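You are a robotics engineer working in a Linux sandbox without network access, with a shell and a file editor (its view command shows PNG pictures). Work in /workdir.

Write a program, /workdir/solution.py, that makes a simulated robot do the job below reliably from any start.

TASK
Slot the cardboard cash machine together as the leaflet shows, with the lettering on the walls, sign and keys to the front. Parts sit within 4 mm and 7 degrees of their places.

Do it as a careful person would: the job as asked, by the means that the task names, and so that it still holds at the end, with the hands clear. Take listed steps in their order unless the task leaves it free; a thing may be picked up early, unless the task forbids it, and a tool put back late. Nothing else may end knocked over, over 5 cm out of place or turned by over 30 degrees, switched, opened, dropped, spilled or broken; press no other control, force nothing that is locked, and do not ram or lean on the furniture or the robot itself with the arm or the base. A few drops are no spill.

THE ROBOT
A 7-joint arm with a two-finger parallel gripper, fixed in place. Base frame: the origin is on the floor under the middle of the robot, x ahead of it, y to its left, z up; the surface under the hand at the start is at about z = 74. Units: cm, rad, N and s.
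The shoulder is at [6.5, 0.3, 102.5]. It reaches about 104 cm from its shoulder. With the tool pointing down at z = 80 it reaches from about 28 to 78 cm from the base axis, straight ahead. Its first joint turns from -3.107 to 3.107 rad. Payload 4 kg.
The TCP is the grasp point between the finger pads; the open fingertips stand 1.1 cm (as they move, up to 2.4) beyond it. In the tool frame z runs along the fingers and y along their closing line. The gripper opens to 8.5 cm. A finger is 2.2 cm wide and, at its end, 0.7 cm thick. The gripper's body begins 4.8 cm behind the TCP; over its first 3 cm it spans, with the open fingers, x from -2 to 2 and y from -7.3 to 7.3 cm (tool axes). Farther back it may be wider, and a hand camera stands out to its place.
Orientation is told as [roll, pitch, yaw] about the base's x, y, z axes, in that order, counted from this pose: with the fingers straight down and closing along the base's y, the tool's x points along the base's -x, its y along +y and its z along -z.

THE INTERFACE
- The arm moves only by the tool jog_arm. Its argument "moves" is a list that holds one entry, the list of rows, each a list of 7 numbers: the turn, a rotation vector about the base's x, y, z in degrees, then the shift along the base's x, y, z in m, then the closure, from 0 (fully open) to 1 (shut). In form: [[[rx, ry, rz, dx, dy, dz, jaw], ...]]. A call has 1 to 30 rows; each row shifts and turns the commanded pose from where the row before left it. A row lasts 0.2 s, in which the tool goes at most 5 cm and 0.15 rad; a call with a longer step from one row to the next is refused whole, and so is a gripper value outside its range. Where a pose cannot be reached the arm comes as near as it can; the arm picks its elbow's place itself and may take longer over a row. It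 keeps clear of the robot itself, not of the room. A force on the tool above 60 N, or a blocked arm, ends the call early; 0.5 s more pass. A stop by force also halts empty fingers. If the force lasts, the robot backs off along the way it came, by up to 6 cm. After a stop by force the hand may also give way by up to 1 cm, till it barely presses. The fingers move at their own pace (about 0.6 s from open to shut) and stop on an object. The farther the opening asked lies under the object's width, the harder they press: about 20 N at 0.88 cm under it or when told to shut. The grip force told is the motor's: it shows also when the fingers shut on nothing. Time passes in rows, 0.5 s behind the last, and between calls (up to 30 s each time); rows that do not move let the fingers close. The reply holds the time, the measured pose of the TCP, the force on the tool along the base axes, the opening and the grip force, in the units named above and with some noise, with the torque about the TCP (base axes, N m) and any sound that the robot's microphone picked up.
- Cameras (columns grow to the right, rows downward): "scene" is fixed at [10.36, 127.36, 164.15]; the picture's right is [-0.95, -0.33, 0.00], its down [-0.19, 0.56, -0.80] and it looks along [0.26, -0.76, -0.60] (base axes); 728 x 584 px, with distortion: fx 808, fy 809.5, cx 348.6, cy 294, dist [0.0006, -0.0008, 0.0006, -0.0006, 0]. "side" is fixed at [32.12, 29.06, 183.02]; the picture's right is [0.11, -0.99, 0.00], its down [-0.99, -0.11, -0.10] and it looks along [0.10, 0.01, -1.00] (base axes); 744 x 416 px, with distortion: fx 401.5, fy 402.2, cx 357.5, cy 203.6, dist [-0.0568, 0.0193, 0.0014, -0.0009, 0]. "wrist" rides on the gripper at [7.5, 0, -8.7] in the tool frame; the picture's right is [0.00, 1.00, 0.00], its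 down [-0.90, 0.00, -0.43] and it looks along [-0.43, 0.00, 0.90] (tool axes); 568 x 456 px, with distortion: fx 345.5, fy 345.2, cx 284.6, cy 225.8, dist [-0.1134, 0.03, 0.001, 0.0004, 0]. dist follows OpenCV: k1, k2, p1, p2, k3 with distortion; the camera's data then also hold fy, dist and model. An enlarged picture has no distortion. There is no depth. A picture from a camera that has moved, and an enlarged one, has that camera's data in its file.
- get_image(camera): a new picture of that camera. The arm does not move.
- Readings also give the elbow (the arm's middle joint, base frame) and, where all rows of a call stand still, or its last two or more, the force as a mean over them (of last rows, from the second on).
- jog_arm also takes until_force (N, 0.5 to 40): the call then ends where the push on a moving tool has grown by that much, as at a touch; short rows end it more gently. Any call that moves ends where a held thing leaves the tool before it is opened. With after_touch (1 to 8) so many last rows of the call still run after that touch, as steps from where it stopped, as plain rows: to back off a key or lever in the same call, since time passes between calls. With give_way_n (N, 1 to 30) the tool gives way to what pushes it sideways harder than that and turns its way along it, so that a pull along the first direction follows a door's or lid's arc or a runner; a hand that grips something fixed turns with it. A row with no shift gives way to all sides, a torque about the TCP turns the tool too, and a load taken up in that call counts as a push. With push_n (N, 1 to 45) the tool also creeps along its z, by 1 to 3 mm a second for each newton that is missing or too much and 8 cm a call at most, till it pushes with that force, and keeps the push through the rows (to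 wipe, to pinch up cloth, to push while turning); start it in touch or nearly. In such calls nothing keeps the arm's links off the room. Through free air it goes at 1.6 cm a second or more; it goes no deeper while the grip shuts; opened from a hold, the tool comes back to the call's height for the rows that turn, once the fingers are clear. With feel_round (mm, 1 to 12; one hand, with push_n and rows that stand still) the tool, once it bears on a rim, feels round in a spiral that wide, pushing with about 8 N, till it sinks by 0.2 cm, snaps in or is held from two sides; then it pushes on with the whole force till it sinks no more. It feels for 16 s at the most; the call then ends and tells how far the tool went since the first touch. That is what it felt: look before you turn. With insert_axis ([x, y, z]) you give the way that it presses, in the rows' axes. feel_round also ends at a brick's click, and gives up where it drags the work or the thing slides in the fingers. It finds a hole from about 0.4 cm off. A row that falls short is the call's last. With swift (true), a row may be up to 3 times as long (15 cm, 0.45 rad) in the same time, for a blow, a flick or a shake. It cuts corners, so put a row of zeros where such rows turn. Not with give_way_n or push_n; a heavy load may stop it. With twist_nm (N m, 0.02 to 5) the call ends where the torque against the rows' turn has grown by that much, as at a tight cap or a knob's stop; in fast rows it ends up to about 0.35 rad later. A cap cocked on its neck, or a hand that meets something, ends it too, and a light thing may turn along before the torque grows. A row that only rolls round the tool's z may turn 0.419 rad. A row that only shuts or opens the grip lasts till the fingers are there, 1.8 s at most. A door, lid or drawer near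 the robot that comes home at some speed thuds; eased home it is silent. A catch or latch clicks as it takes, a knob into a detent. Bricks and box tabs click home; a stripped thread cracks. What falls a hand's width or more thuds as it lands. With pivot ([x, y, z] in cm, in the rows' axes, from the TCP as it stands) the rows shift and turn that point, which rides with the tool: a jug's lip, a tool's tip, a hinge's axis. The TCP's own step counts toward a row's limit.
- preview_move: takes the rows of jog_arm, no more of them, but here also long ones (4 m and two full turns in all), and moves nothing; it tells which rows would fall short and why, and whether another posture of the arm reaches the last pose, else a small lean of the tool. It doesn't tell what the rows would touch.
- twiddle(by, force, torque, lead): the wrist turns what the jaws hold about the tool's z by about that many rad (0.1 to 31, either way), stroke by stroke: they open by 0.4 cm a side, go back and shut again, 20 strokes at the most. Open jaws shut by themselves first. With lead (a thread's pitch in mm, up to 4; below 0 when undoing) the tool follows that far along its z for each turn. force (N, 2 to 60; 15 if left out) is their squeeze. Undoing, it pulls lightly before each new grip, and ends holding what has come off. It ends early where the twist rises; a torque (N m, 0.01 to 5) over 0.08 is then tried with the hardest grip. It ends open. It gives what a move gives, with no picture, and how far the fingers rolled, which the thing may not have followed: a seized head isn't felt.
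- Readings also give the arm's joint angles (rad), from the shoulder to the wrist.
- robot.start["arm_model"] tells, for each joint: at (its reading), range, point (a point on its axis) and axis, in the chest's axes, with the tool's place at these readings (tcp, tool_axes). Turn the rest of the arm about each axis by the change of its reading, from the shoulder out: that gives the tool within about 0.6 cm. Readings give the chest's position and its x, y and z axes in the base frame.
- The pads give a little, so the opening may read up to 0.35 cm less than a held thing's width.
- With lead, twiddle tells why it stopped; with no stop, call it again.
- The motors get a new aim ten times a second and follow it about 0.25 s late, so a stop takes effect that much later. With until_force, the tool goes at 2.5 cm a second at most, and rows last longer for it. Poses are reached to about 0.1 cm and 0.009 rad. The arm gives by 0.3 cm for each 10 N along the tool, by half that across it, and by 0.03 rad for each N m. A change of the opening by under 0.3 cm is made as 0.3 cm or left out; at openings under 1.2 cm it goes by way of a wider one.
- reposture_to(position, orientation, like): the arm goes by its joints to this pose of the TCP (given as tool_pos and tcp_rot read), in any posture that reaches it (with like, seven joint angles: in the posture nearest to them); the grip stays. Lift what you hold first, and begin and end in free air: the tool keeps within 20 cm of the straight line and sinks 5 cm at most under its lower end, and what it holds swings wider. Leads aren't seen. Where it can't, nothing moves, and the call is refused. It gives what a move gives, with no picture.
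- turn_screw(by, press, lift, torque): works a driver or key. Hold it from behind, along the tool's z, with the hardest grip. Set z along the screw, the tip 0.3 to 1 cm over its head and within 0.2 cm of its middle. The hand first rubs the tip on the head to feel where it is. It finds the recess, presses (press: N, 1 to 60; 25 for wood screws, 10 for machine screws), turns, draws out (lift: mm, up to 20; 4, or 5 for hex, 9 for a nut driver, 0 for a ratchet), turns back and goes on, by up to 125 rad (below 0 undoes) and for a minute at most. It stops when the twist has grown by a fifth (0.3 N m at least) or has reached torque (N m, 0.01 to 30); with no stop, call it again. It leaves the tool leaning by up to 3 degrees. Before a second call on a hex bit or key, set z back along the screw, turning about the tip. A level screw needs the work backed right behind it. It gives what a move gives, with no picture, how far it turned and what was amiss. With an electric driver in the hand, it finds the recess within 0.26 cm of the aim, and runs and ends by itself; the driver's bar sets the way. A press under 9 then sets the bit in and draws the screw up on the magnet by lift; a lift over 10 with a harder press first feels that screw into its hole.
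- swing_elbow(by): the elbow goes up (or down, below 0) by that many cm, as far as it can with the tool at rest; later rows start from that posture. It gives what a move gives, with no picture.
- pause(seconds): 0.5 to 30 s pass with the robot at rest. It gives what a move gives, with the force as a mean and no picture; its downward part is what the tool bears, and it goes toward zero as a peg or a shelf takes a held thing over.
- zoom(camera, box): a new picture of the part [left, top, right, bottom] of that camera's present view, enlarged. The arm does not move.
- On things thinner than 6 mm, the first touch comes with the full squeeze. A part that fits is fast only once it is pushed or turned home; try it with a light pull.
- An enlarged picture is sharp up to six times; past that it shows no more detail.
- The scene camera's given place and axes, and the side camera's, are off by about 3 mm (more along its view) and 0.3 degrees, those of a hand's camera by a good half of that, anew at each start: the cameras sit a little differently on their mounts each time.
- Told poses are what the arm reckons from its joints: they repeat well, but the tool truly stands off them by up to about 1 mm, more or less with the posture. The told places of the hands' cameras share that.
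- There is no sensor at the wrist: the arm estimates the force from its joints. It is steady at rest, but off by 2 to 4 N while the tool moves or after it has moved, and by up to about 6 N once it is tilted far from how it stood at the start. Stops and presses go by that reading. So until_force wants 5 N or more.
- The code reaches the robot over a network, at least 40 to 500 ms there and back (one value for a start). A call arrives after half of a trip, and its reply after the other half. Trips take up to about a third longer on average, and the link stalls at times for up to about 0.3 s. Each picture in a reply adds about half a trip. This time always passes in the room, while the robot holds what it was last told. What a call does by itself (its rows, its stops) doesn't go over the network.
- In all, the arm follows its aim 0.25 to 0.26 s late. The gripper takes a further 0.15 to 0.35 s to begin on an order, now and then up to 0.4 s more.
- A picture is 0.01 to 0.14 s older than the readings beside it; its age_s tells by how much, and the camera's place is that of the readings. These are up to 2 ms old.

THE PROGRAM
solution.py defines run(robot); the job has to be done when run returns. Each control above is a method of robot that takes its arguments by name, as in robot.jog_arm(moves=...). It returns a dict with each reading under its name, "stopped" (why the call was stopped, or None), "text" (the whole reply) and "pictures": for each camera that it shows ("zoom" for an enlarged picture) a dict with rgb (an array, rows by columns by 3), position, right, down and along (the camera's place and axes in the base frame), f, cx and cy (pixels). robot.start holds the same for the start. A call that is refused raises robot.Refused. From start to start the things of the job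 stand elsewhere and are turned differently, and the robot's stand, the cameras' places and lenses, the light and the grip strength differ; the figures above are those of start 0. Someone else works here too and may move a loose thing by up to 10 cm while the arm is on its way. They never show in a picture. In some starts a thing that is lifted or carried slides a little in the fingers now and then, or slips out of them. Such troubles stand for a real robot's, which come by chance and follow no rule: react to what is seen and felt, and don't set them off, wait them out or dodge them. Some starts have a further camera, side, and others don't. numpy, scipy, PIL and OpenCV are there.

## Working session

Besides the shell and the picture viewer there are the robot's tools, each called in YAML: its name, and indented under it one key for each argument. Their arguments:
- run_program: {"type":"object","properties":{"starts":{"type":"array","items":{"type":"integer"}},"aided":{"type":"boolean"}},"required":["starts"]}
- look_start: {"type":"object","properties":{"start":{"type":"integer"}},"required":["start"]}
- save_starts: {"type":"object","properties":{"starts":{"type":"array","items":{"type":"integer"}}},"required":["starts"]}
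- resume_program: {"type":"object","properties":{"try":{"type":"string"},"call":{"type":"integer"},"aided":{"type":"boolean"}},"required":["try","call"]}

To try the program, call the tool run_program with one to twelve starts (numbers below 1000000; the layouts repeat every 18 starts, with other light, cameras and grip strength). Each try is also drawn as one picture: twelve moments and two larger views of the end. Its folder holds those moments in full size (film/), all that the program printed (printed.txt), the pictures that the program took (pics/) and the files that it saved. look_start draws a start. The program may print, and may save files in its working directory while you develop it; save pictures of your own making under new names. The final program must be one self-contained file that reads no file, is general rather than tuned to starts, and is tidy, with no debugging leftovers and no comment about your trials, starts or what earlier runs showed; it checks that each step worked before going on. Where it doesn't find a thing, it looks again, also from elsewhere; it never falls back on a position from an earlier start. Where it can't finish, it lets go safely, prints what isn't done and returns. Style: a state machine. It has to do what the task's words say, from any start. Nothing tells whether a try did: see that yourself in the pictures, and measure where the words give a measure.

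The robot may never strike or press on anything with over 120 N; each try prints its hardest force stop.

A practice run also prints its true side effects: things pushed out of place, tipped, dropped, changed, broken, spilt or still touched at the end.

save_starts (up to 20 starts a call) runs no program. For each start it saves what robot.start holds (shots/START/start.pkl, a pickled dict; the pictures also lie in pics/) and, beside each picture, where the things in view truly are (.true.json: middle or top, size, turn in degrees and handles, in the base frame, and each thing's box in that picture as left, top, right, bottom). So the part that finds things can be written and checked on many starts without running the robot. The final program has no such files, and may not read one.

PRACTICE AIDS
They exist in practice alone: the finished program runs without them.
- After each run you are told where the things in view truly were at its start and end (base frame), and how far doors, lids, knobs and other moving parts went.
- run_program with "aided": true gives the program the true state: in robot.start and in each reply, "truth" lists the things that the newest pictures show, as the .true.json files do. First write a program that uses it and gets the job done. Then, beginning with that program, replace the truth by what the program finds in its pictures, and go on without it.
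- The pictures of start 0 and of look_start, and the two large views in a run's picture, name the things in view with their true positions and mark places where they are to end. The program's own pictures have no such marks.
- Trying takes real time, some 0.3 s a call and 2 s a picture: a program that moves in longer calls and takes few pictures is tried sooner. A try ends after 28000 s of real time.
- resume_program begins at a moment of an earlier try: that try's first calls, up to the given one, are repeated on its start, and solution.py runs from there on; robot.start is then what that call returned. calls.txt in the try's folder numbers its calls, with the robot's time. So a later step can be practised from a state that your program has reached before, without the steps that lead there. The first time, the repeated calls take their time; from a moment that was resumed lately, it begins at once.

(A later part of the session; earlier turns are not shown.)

View /workdir/v/ends.png

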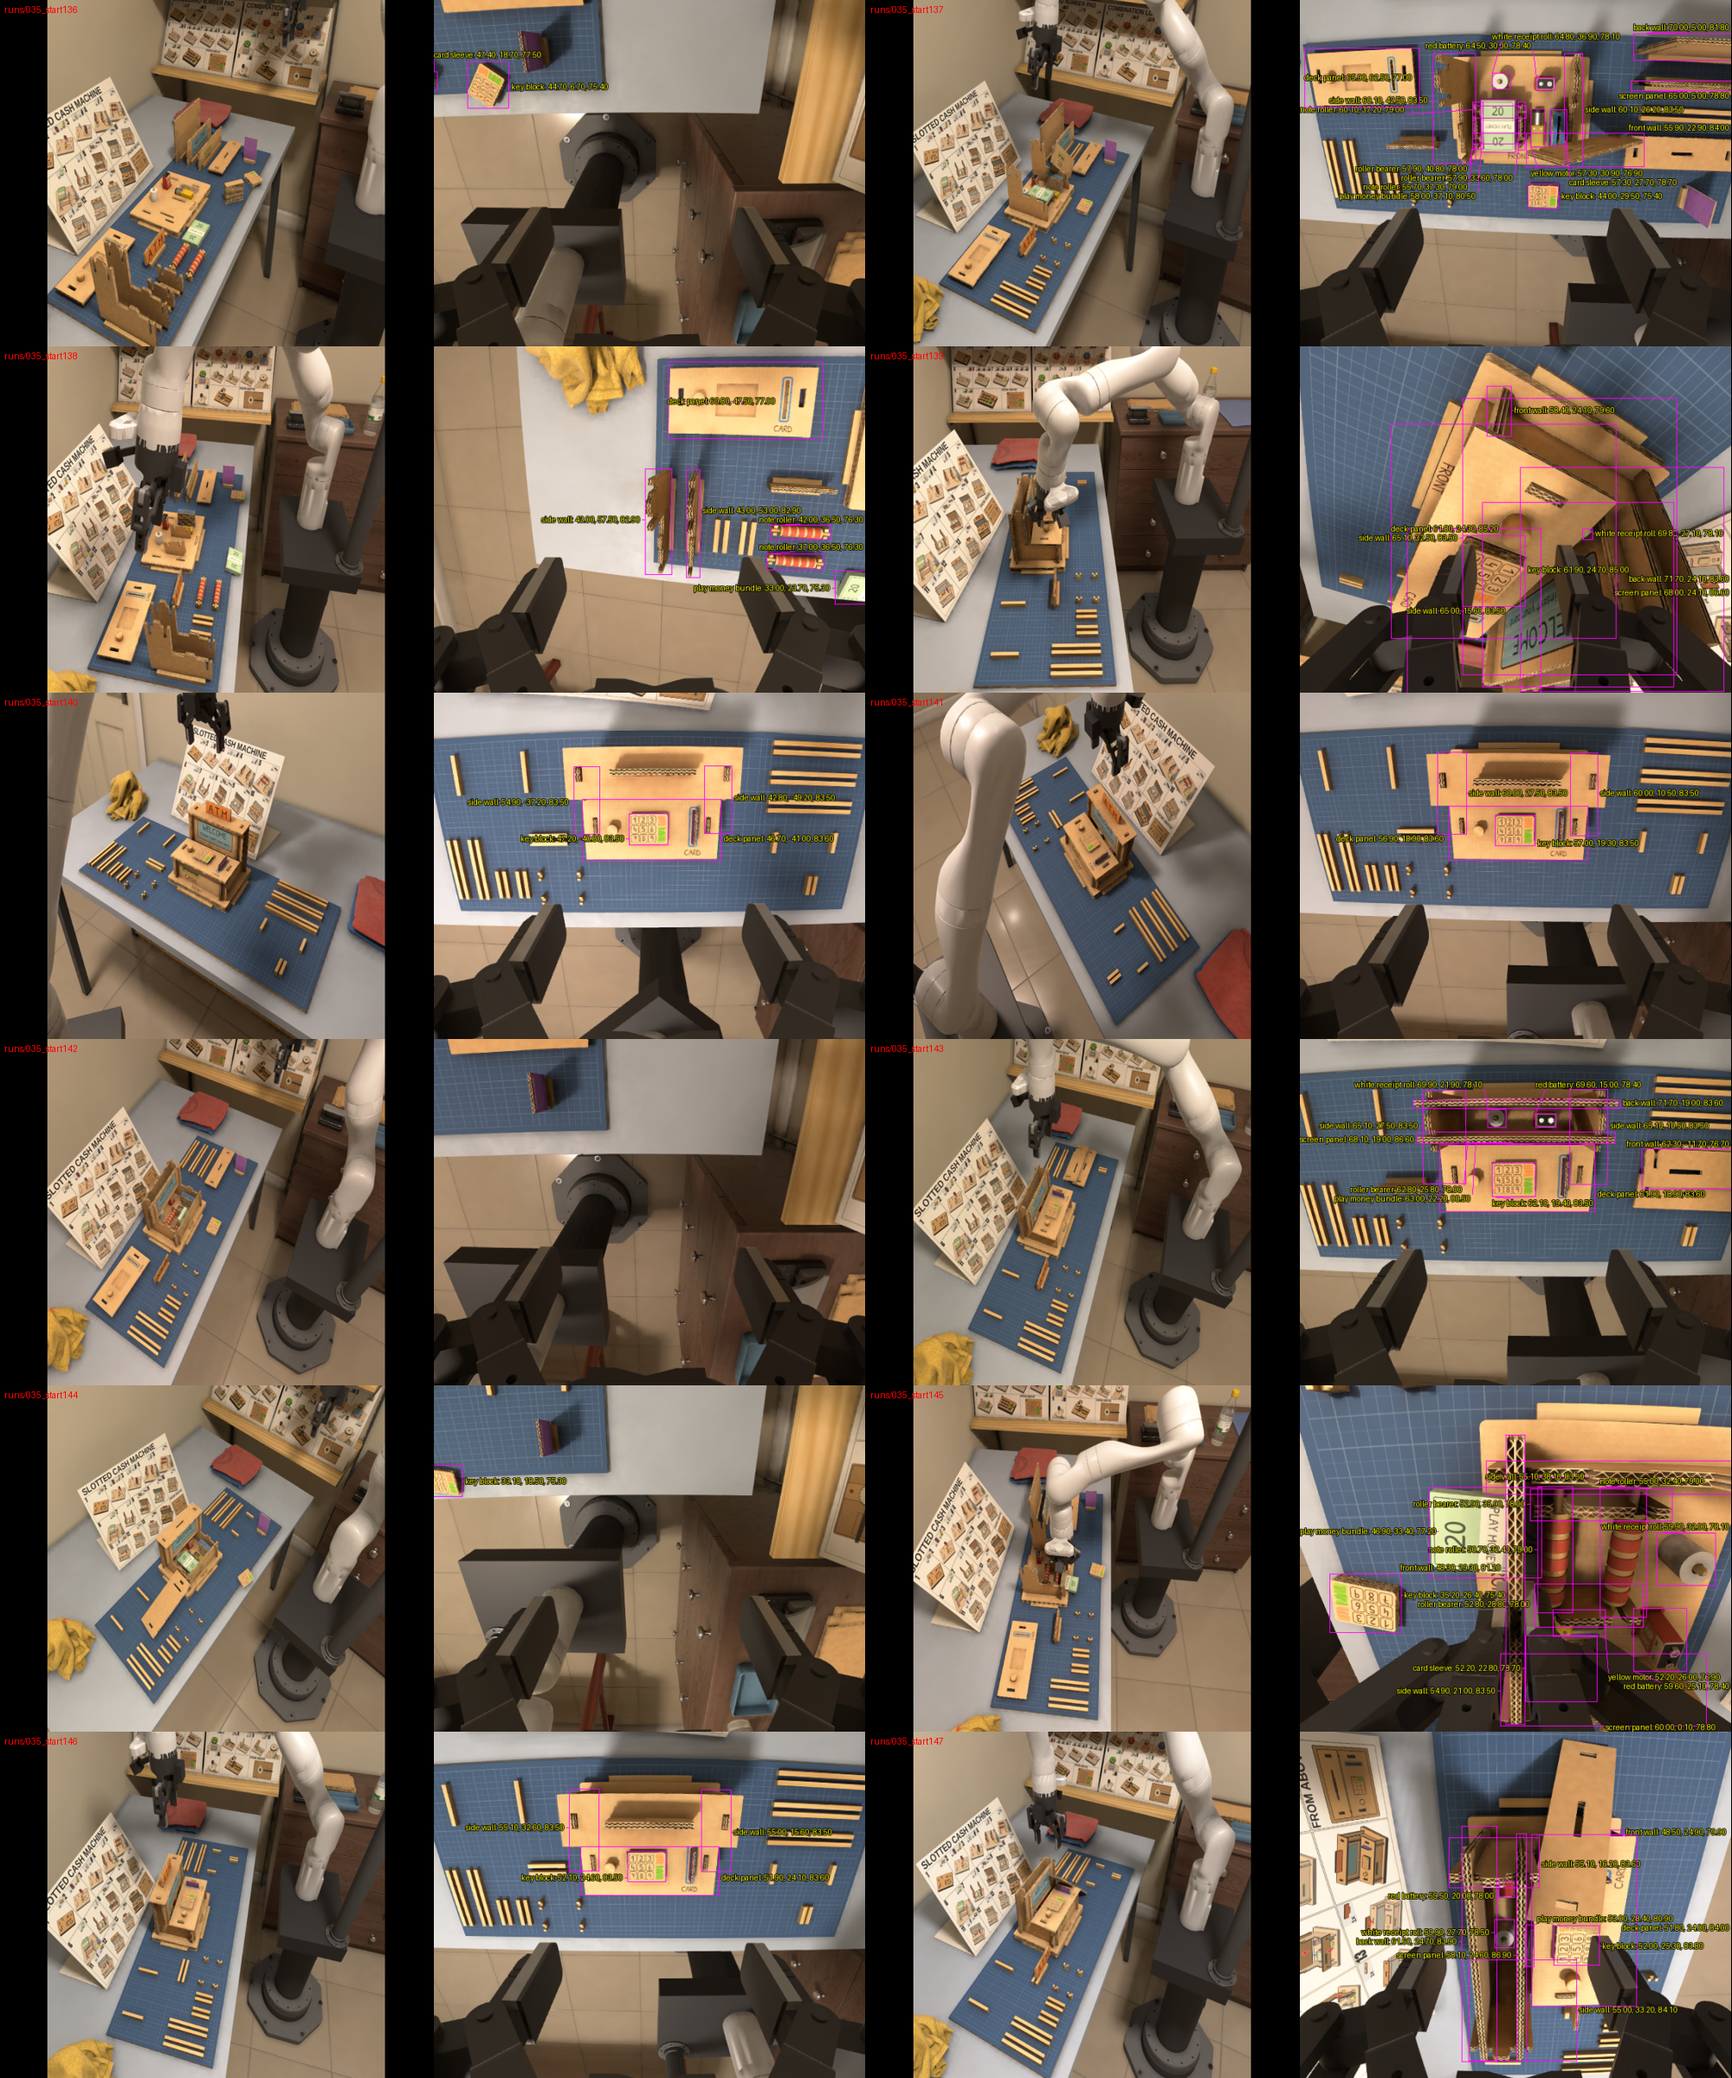

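```bash
cd /workdir; for s in 136 137 140 141 142 143 144 145 146; do echo "#### $s"; awk '/find /{f=$0} /choose_drag/{print "  " substr(f,1,75); print $0} /:drag call/{n=4} n>0{if($0!~/==/)print substr($0,1,120); n--}' runs/035_start$s/dev.txt | sed 's/  */ /g' | head -42; done
```

```text
#### 136
 find card sleeve 5 [ -2.65 -5.16 1.65 125.48 0.45 -0.11] [(0.99,
 choose_drag way [ 0.69 -3.94 0.00] tcp[ 0.00 3.39 -2.42] 0s
 134 jog 11 un=5 t 263.0 [62.4, 23.94, 82.46] F [1.6, 0.8, -0.2] w 0.0 19.6 6s stopped in row 11: the force on the too
 135 jog 10 un=10 t 265.8 [63.09, 20.05, 82.49] F [0.6, 1.1, -0.3] w 0.0 19.5 5s 
 136 jog 2 t 267.0 [63.03, 20.05, 85.51] F [0.4, -0.9, -2.0] w 0.0 19.1 2s 
#### 137
 find left bearer 5 [-11.18 22.10 0.83 6.69 0.05 -2.12] [(1.05,
 choose_drag way [-2.00 3.46 0.00] tcp[-1.22 0.72 4.99] 0s
 173 jog 13 un=5 t 294.8 [47.54, 56.22, 82.47] F [1.0, 1.1, 0.0] w 0.0 23.3 5s stopped in row 12: the force on the too
 174 jog 11 un=10 t 297.6 [45.62, 59.65, 82.44] F [1.9, -0.2, -0.3] w 0.0 23.4 7s 
 175 jog 2 t 299.4 [45.67, 59.63, 85.47] F [0.2, 0.5, -1.0] w 0.0 22.9 2s 
#### 140
 find battery 5 [ 1.52 -5.33 2.38 0.00 0.00 -158.27] [(0.9
 choose_drag way [-2.00 3.46 0.00] tcp[0.01 0.01 4.82] 0s
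 58 jog 11 un=5 t 127.9 [46.21, -47.87, 83.68] F [0.4, -0.6, 1.4] w 0.0 33.1 6s stopped in row 11: the force on the to
 59 jog 11 un=10 t 130.7 [44.21, -44.42, 83.64] F [0.6, -0.4, 0.4] w 0.0 33.8 9s 
 60 jog 2 t 131.8 [44.23, -44.43, 86.67] F [0.4, -1.3, 0.0] w 0.0 33.8 1s 
 find back roller 5 [-18.00 17.55 -0.34 0.17 0.00 0.24] [(1.01,
 choose_drag way [-2.00 3.46 0.00] tcp[-0.00 0.01 3.33] 0s
 329 jog 11 un=5 t 624.8 [48.65, -18.03, 79.54] F [1.0, -0.2, 1.2] w 0.0 34.5 4s stopped in row 10: the force on the t
 330 jog 10 un=10 t 627.4 [46.65, -14.43, 79.5] F [-0.3, -1.1, 1.2] w 0.0 34.6 4s 
 331 jog 2 t 628.6 [46.62, -14.47, 82.53] F [0.7, -1.1, 0.1] w 0.0 34.9 2s 
#### 141
 find money 5 [-15.37 4.71 -1.20 -0.00 -0.00 -47.37] [(1.18, -15.4
 choose_drag way [-3.76 1.37 0.00] tcp[ 0.00 -0.00 3.02] 0s
 332 jog 11 un=5 t 629.9 [44.61, 23.74, 78.38] F [-1.3, 0.3, 0.6] w 0.0 32.1 4s stopped in row 10: the force on the to
 333 jog 11 un=10 t 632.8 [40.89, 25.14, 78.39] F [0.9, -1.9, -0.9] w 0.0 33.7 7s 
 334 jog 2 t 633.9 [40.9, 25.1, 81.4] F [-0.6, -2.7, -0.1] w 0.0 33.3 1s 
 find front wall 28 [ -5.83 -0.88 10.63 -26.38 21.10 5.05] [(0.75,
 choose_drag way [-3.76 1.37 0.00] tcp[-2.10 -2.31 4.79] 0s
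 find front wall 28 [ -5.83 -0.88 10.63 -26.38 21.10 5.05] [(0.75,
 choose_drag way [-3.76 -1.37 0.00] tcp[-0.90 -2.44 5.51] 0s
 521 jog 13 un=5 t 1043.7 [53.02, 18.38, 92.4] F [-0.1, 0.1, -0.5] w 0.0 33.7 4s 
 522 jog 11 un=10 t 1046.6 [49.3, 17.01, 92.46] F [-0.7, -0.9, -2.5] w 0.0 33.9 3s 
 523 jog 2 t 1047.7 [49.28, 17.01, 95.42] F [1.2, -0.9, -2.5] w 0.0 33.4 1s 
#### 142
 find left side wall 5 [ 1.41 8.41 2.76 72.30 26.43 3.71] [(1.1, 1.4
 choose_drag way [-2.00 3.46 0.00] tcp[ 0.52 2.94 -0.95] 1s
 457 jog 11 un=5 t 821.5 [67.1, 34.44, 81.39] F [-0.2, 0.5, 1.7] w 0.0 31.8 6s stopped in row 11: the force on the too
 458 jog 11 un=10 t 824.3 [65.16, 37.84, 81.46] F [0.0, -1.5, -1.0] w 0.0 31.7 5s 
 459 jog 2 t 825.3 [65.08, 37.87, 84.46] F [-0.2, -0.7, -0.7] w 0.0 31.4 1s 
 find deck 5 [ 5.13 28.45 -0.07 -0.36 0.22 -4.18] [(1.07, 5.1, 28.4, -
 choose_drag way [ 0.69 -3.94 0.00] tcp[-0.09 -0.18 3.08] 0s
 find money 28 [-5.61 2.92 10.32 -1.78 96.15 -2.01] [(0.51, -5.6, 2.9,
 choose_drag way [4.00 0.00 0.00] tcp[-6.46 -0.27 -0.70] 0s
#### 143
 find front wall 5 [ -2.56 -29.26 0.08 -0.09 -78.70 0.18] [(1.11, 
 choose_drag way [ 3.06 -2.57 0.00] tcp[2.84 0.08 0.59] 0s
 402 jog 11 un=5 t 768.1 [62.37, -10.27, 79.2] F [1.9, -0.1, 1.1] w 0.0 23.2 5s stopped in row 11: the force on the to
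 403 jog 10 un=10 t 770.9 [65.47, -12.88, 79.16] F [0.6, 0.7, 0.1] w 0.0 23.6 6s 
 404 jog 2 t 772.1 [65.42, -12.84, 82.25] F [2.2, 0.5, -0.5] w 0.0 23.0 1s 
 find front wall 5 [ -2.59 -29.27 0.06 0.01 -78.62 0.16] [(1.11, 
 choose_drag way [3.06 2.57 0.00] tcp[2.84 0.09 0.59] 0s
 420 jog 11 un=5 t 822.3 [62.37, -10.23, 79.23] F [0.4, 1.1, 1.8] w 0.0 20.7 5s stopped in row 11: the force on the to
 421 jog 10 un=10 t 825.1 [65.49, -7.67, 79.2] F [0.7, 0.2, -1.0] w 0.0 20.5 6s 
 422 jog 2 t 826.3 [65.46, -7.67, 82.18] F [0.9, 1.2, -0.7] w 0.0 20.6 1s 
 find front wall 5 [ -2.59 -29.28 0.08 0.09 -78.64 0.25] [(1.09, 
 choose_drag way [ 0.69 -3.94 0.00] tcp[2.84 0.09 0.59] 0s
 438 jog 11 un=5 t 875.9 [62.35, -10.15, 79.24] F [1.3, -0.8, 0.7] w 0.0 22.6 5s stopped in row 11: the force on the t
 439 jog 10 un=10 t 878.6 [63.08, -14.07, 79.16] F [1.0, 1.7, -1.4] w 0.0 22.9 8s 
 440 jog 2 t 879.8 [63.0, -14.04, 82.23] F [0.7, 0.5, -2.5] w 0.0 22.8 2s 
 find front wall 5 [ -2.63 -29.44 0.04 0.51 -79.27 0.28] [(1.12, 
 choose_drag way [4.00 0.00 0.00] tcp[2.83 0.10 0.56] 0s
 456 jog 11 un=5 t 931.5 [62.25, -10.48, 79.37] F [2.1, 1.0, 1.9] w 0.0 23.3 5s stopped in row 11: the force on the to
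 457 jog 10 un=10 t 934.2 [66.21, -10.5, 79.26] F [1.0, 0.7, -0.4] w 0.0 23.5 5s 
 458 jog 2 t 935.4 [66.23, -10.48, 82.3] F [1.5, 0.6, -0.7] w 0.0 23.7 1s 
 find front wall 5 [ -2.62 -29.47 0.07 0.41 -79.40 0.25] [(1.1, -
 choose_drag way [0.69 3.94 0.00] tcp[2.83 0.10 0.55] 0s
 474 jog 11 un=5 t 987.0 [62.33, -10.37, 79.23] F [0.6, 1.2, 0.3] w 0.0 21.5 5s stopped in row 11: the force on the to
 475 jog 10 un=10 t 989.8 [62.95, -6.47, 79.26] F [1.4, -0.3, -0.9] w 0.0 21.3 7s 
 476 jog 2 t 990.9 [63.03, -6.47, 82.25] F [1.8, 0.7, -3.2] w 0.0 21.8 1s 
 find front wall 5 [ -2.61 -29.40 0.06 0.56 -79.78 0.20] [(1.12, 
 choose_drag way [-2.00 -3.46 0.00] tcp[2.83 0.10 0.53] 0s
 492 jog 11 un=5 t 1040.8 [62.3, -10.34, 79.23] F [1.7, 0.0, 1.1] w 0.0 22.3 5s stopped in row 11: the force on the to
 493 jog 10 un=10 t 1043.6 [60.47, -13.77, 79.49] F [2.6, 4.7, 3.7] w 0.0 18.7 10s 
 494 jog 2 t 1044.7 [60.3, -13.87, 82.19] F [1.5, 1.1, -1.8] w 0.0 22.3 3s 
 find deck 5 [ 4.49 27.64 -0.27 -0.25 -0.23 -0.73] [(1.2, 4.5, 27.6, -0
 choose_drag way [-2.00 -3.46 0.00] tcp[-3.07 -6.79 2.73] 0s
 617 jog 11 un=5 t 1320.9 [66.19, 39.9, 78.5] F [0.5, 0.7, 3.9] w 0.0 23.5 5s 
 618 jog 11 un=10 t 1323.9 [64.22, 36.49, 78.26] F [1.5, 2.5, -1.0] w 0.0 23.6 12s 
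 619 jog 2 t 1325.0 [64.21, 36.47, 81.18] F [1.2, 1.1, -2.0] w 0.0 23.5 3s 
 find card 5 [-15.12 -19.04 -1.65 -81.72 -44.69 44.69] [(1.16, -15.1,
 choose_drag way [-2.00 3.46 0.00] tcp[-0.00 -2.57 0.01] 0s
 694 jog 11 un=5 t 1464.7 [49.74, -0.05, 77.42] F [0.8, 0.9, 0.5] w 0.0 18.9 6s stopped in row 11: the force on the to
 695 jog 10 un=10 t 1467.4 [47.72, 3.45, 77.44] F [0.5, -0.7, -1.4] w 0.0 23.5 6s 
 696 jog 2 t 1468.6 [47.69, 3.46, 80.41] F [1.4, 1.6, -2.4] w 0.0 23.6 1s 
#### 144
 find deck 5 [ -2.36 17.34 3.84 -13.23 -161.37 35.61] [(0.95, 
 choose_drag way [0.69 3.94 0.00] tcp[ 0.70 -1.33 -2.81] 0s
 467 jog 11 un=5 t 1001.5 [52.63, 46.48, 83.68] F [-0.6, -0.4, 2.6] w 0.0 25.6 7s stopped in row 11: the force on the 
 468 jog 10 un=10 t 1004.4 [53.27, 50.31, 83.67] F [-0.9, -1.5, 1.3] w 0.0 26.0 6s 
 469 jog 2 t 1005.8 [53.38, 50.32, 86.67] F [-1.0, 0.0, 0.3] w 0.0 25.5 3s 
 find deck 5 [ -2.38 17.39 3.79 -12.76 -161.77 35.55] [(0.96, 
 choose_drag way [3.06 2.57 0.00] tcp[ 0.69 -1.32 -2.81] 0s
 485 jog 11 un=5 t 1053.6 [52.69, 46.57, 83.59] F [-0.9, -1.2, 3.1] w 0.0 27.6 7s stopped in row 11: the force on the 
 486 jog 11 un=10 t 1057.5 [55.63, 49.09, 83.66] F [-1.3, -1.1, -0.5] w 0.0 28.4 7s 
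 487 jog 2 t 1058.8 [55.7, 49.06, 86.67] F [-0.9, -0.9, 0.7] w 0.0 28.4 3s 
 find deck 5 [ -2.36 17.45 3.77 -12.74 -162.11 35.63] [(0.95, 
 choose_drag way [-2.00 3.46 0.00] tcp[ 0.67 -1.32 -2.81] 0s
 503 jog 11 un=5 t 1107.0 [52.65, 46.61, 83.55] F [0.1, 0.2, 2.4] w 0.0 27.6 7s stopped in row 11: the force on the to
 504 jog 11 un=10 t 1110.2 [50.6, 49.98, 83.55] F [-1.2, -1.0, 1.0] w 0.0 27.8 8s 
 505 jog 2 t 1111.5 [50.63, 49.93, 86.56] F [-2.0, 0.8, 0.3] w 0.0 28.2 2s 
 find deck 5 [ -2.45 17.86 3.66 -12.48 -163.55 35.54] [(0.95, 
 choose_drag way [4.00 0.00 0.00] tcp[ 0.60 -1.29 -2.82] 0s
 521 jog 11 un=5 t 1161.7 [52.6, 46.97, 83.43] F [0.1, -0.5, 3.1] w 0.0 28.5 6s stopped in row 11: the force on the to
 522 jog 10 un=10 t 1164.7 [56.53, 46.96, 83.34] F [-1.5, -0.3, 1.2] w 0.0 28.0 6s 
 523 jog 2 t 1166.2 [56.55, 46.95, 86.47] F [-0.9, 0.1, -0.6] w 0.0 28.1 2s 
 find deck 5 [ -2.41 17.80 3.59 -12.85 -163.39 35.46] [(0.95, 
 choose_drag way [ 3.06 -2.57 0.00] tcp[ 0.61 -1.30 -2.82] 0s
 539 jog 11 un=5 t 1215.4 [52.67, 46.94, 83.1] F [-1.1, -1.0, 2.7] w 0.0 27.1 6s stopped in row 11: the force on the t
 540 jog 10 un=10 t 1218.3 [55.68, 44.44, 83.26] F [-3.0, 3.3, 4.7] w 0.0 26.7 13s 
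 541 jog 2 t 1219.7 [55.75, 44.25, 86.09] F [-1.2, -0.3, -0.4] w 0.0 27.1 5s 
 find deck 5 [ -1.89 17.28 3.61 -12.15 -164.03 36.16] [(0.94, 
 choose_drag way [-3.76 1.37 0.00] tcp[ 0.57 -1.31 -2.82] 0s
 557 jog 11 un=5 t 1271.3 [53.12, 46.46, 83.41] F [-0.9, 0.3, 2.6] w 0.0 26.2 8s stopped in row 11: the force on the t
 558 jog 11 un=10 t 1274.4 [49.34, 47.71, 83.39] F [-0.1, -1.7, 2.1] w 0.0 25.5 15s 
 559 jog 2 t 1275.9 [49.31, 47.73, 86.4] F [-0.8, -0.9, 0.1] w 0.0 26.3 4s 
 find deck 5 [ -4.28 18.78 3.24 -7.74 -164.83 32.59] [(0.94, 
 choose_drag way [-3.76 -1.37 0.00] tcp[ 0.62 -1.16 -2.84] 0s
 575 jog 11 un=5 t 1324.8 [50.78, 48.02, 82.95] F [-0.8, -0.8, 2.7] w 0.0 26.7 8s stopped in row 11: the force on the 
 576 jog 11 un=10 t 1328.0 [47.0, 46.51, 82.99] F [1.0, 0.5, 3.4] w 0.0 26.6 14s 
 577 jog 2 t 1329.3 [47.02, 46.54, 85.95] F [-1.6, 0.1, 0.2] w 0.0 27.4 5s 
#### 145
 find battery 5 [-13.17 -45.37 -1.75 50.37 79.41 -50.37] [(0.99, -13
 choose_drag way [-3.76 -1.37 0.00] tcp[0.00 0.02 5.03] 0s
 207 jog 11 un=5 t 448.6 [40.14, 54.28, 82.39] F [-0.3, -0.9, 0.8] w 0.0 15.2 5s stopped in row 10: the force on the t
 208 jog 11 un=10 t 451.9 [36.39, 52.95, 82.41] F [-0.8, 1.2, 0.7] w 0.0 18.3 10s 
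 209 jog 2 t 453.3 [36.35, 52.98, 85.35] F [0.2, -0.6, -0.8] w 0.0 17.9 2s 
 find money 5 [ -8.63 3.93 1.07 170.25 -0.17 54.59] [(0.96, -8.6,
 choose_drag way [-3.76 1.37 0.00] tcp[ 2.17 0.07 -3.04] 1s
 402 jog 11 un=5 t 913.1 [46.08, 32.95, 81.27] F [-1.4, 1.6, 0.7] w 0.0 20.6 6s stopped in row 10: the force on the to
 403 jog 11 un=10 t 916.5 [42.45, 34.18, 81.29] F [-0.1, 0.2, -0.1] w 0.0 20.2 6s 
 404 jog 2 t 917.8 [42.51, 34.16, 84.25] F [-0.9, -0.2, -0.7] w 0.0 20.1 2s 
 find money 5 [ -8.69 4.00 0.93 171.94 -0.15 51.69] [(0.98, -8.7,
 choose_drag way [-3.76 -1.37 0.00] tcp[ 2.04 0.03 -3.09] 0s
 424 jog 11 un=5 t 994.7 [46.37, 32.98, 80.95] F [-1.3, 1.3, 0.2] w 0.0 20.1 5s stopped in row 11: the force on the to
 425 jog 11 un=10 t 997.9 [42.56, 31.62, 80.96] F [0.9, 1.4, -1.1] w 0.0 20.0 4s 
 426 jog 2 t 999.4 [42.55, 31.6, 84.01] F [-0.3, 0.9, 0.8] w 0.0 20.3 1s 
 find money 5 [ -9.00 3.95 0.64 173.73 -1.83 40.21] [(0.98, -9.0,
 choose_drag way [-2.00 3.46 0.00] tcp[ 1.58 0.09 -3.22] 0s
 445 jog 12 un=5 t 1066.2 [45.91, 32.79, 80.23] F [-0.8, 0.7, 1.5] w 0.0 18.2 6s stopped in row 12: the force on the t
 446 jog 11 un=10 t 1069.5 [43.88, 36.16, 80.17] F [-0.4, 0.2, -0.4] w 0.0 18.0 8s 
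 447 jog 2 t 1070.9 [43.82, 36.24, 83.24] F [0.6, 0.1, 0.3] w 0.0 17.4 1s 
 find money 5 [ -10.07 4.69 0.21 -176.56 9.34 -28.97] [(1.07,
 choose_drag way [-2.00 -3.46 0.00] tcp[ 1.06 -0.10 -3.16] 0s
 467 jog 11 un=5 t 1138.4 [44.88, 33.68, 79.96] F [-0.7, 0.1, 1.9] w 0.0 20.1 6s stopped in row 10: the force on the t
 468 jog 10 un=10 t 1141.4 [42.88, 30.15, 79.9] F [-0.8, 1.5, 0.3] w 0.0 20.2 7s 
 469 jog 2 t 1142.8 [42.92, 30.18, 83.01] F [-0.6, 0.3, -0.7] w 0.0 20.1 2s 
 find money 5 [ -10.08 4.68 0.30 -176.18 9.38 -28.35] [(1.02,
 choose_drag way [0.69 3.94 0.00] tcp[ 1.04 -0.13 -3.17] 0s
 491 jog 12 un=5 t 1225.5 [44.79, 33.67, 80.17] F [-0.8, 1.1, 1.1] w 0.0 19.9 5s stopped in row 11: the force on the t
 492 jog 10 un=10 t 1228.5 [45.41, 37.58, 80.14] F [-0.1, 0.1, 0.1] w 0.0 20.2 8s 
 493 jog 2 t 1229.8 [45.53, 37.49, 83.22] F [-1.3, 1.5, 0.3] w 0.0 20.3 2s 
 find money 5 [ -10.36 4.78 0.16 -176.15 16.53 -26.36] [(1.08,
 choose_drag way [ 0.69 -3.94 0.00] tcp[ 0.96 -0.15 -3.18] 0s
 513 jog 12 un=5 t 1298.9 [44.52, 33.73, 79.86] F [-1.2, 0.0, 1.7] w 0.0 18.2 6s stopped in row 12: the force on the t
 514 jog 10 un=10 t 1301.9 [45.18, 29.97, 80.06] F [-2.3, 4.5, 4.0] w 0.0 17.8 11s 
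 515 jog 2 t 1303.3 [45.26, 29.81, 82.83] F [-0.5, 1.2, -1.0] w 0.0 18.6 4s 
 find money 5 [ -10.14 2.85 0.10 -174.32 15.05 -27.43] [(1.07,
 choose_drag way [3.06 2.57 0.00] tcp[ 1.01 -0.25 -3.19] 0s
 535 jog 11 un=5 t 1377.4 [44.87, 31.9, 79.94] F [-1.3, 0.1, 0.8] w 0.0 21.0 7s stopped in row 11: the force on the to
 536 jog 11 un=10 t 1380.7 [47.88, 34.41, 80.21] F [-3.8, -2.4, 6.3] w 0.0 14.8 12s 
 537 jog 2 t 1382.2 [47.96, 34.43, 82.99] F [-0.4, 0.3, -1.0] w 0.0 20.2 4s 
#### 146
 find left side wall 5 [-2.05 8.11 3.40 50.75 1.82 4.35] [(1.07, -2
 choose_drag way [3.06 2.57 0.00] tcp[1.49 2.78 0.61] 1s
 391 jog 11 un=5 t 784.8 [54.42, 33.62, 82.57] F [0.9, 0.3, 2.2] w 0.0 29.0 6s stopped in row 10: the force on the too
 392 jog 11 un=10 t 787.8 [57.49, 36.09, 82.52] F [0.0, 0.2, 3.2] w 0.0 29.4 5s 
 393 jog 2 t 789.0 [57.48, 36.11, 85.62] F [1.0, 0.2, 0.5] w 0.0 28.6 2s 
```

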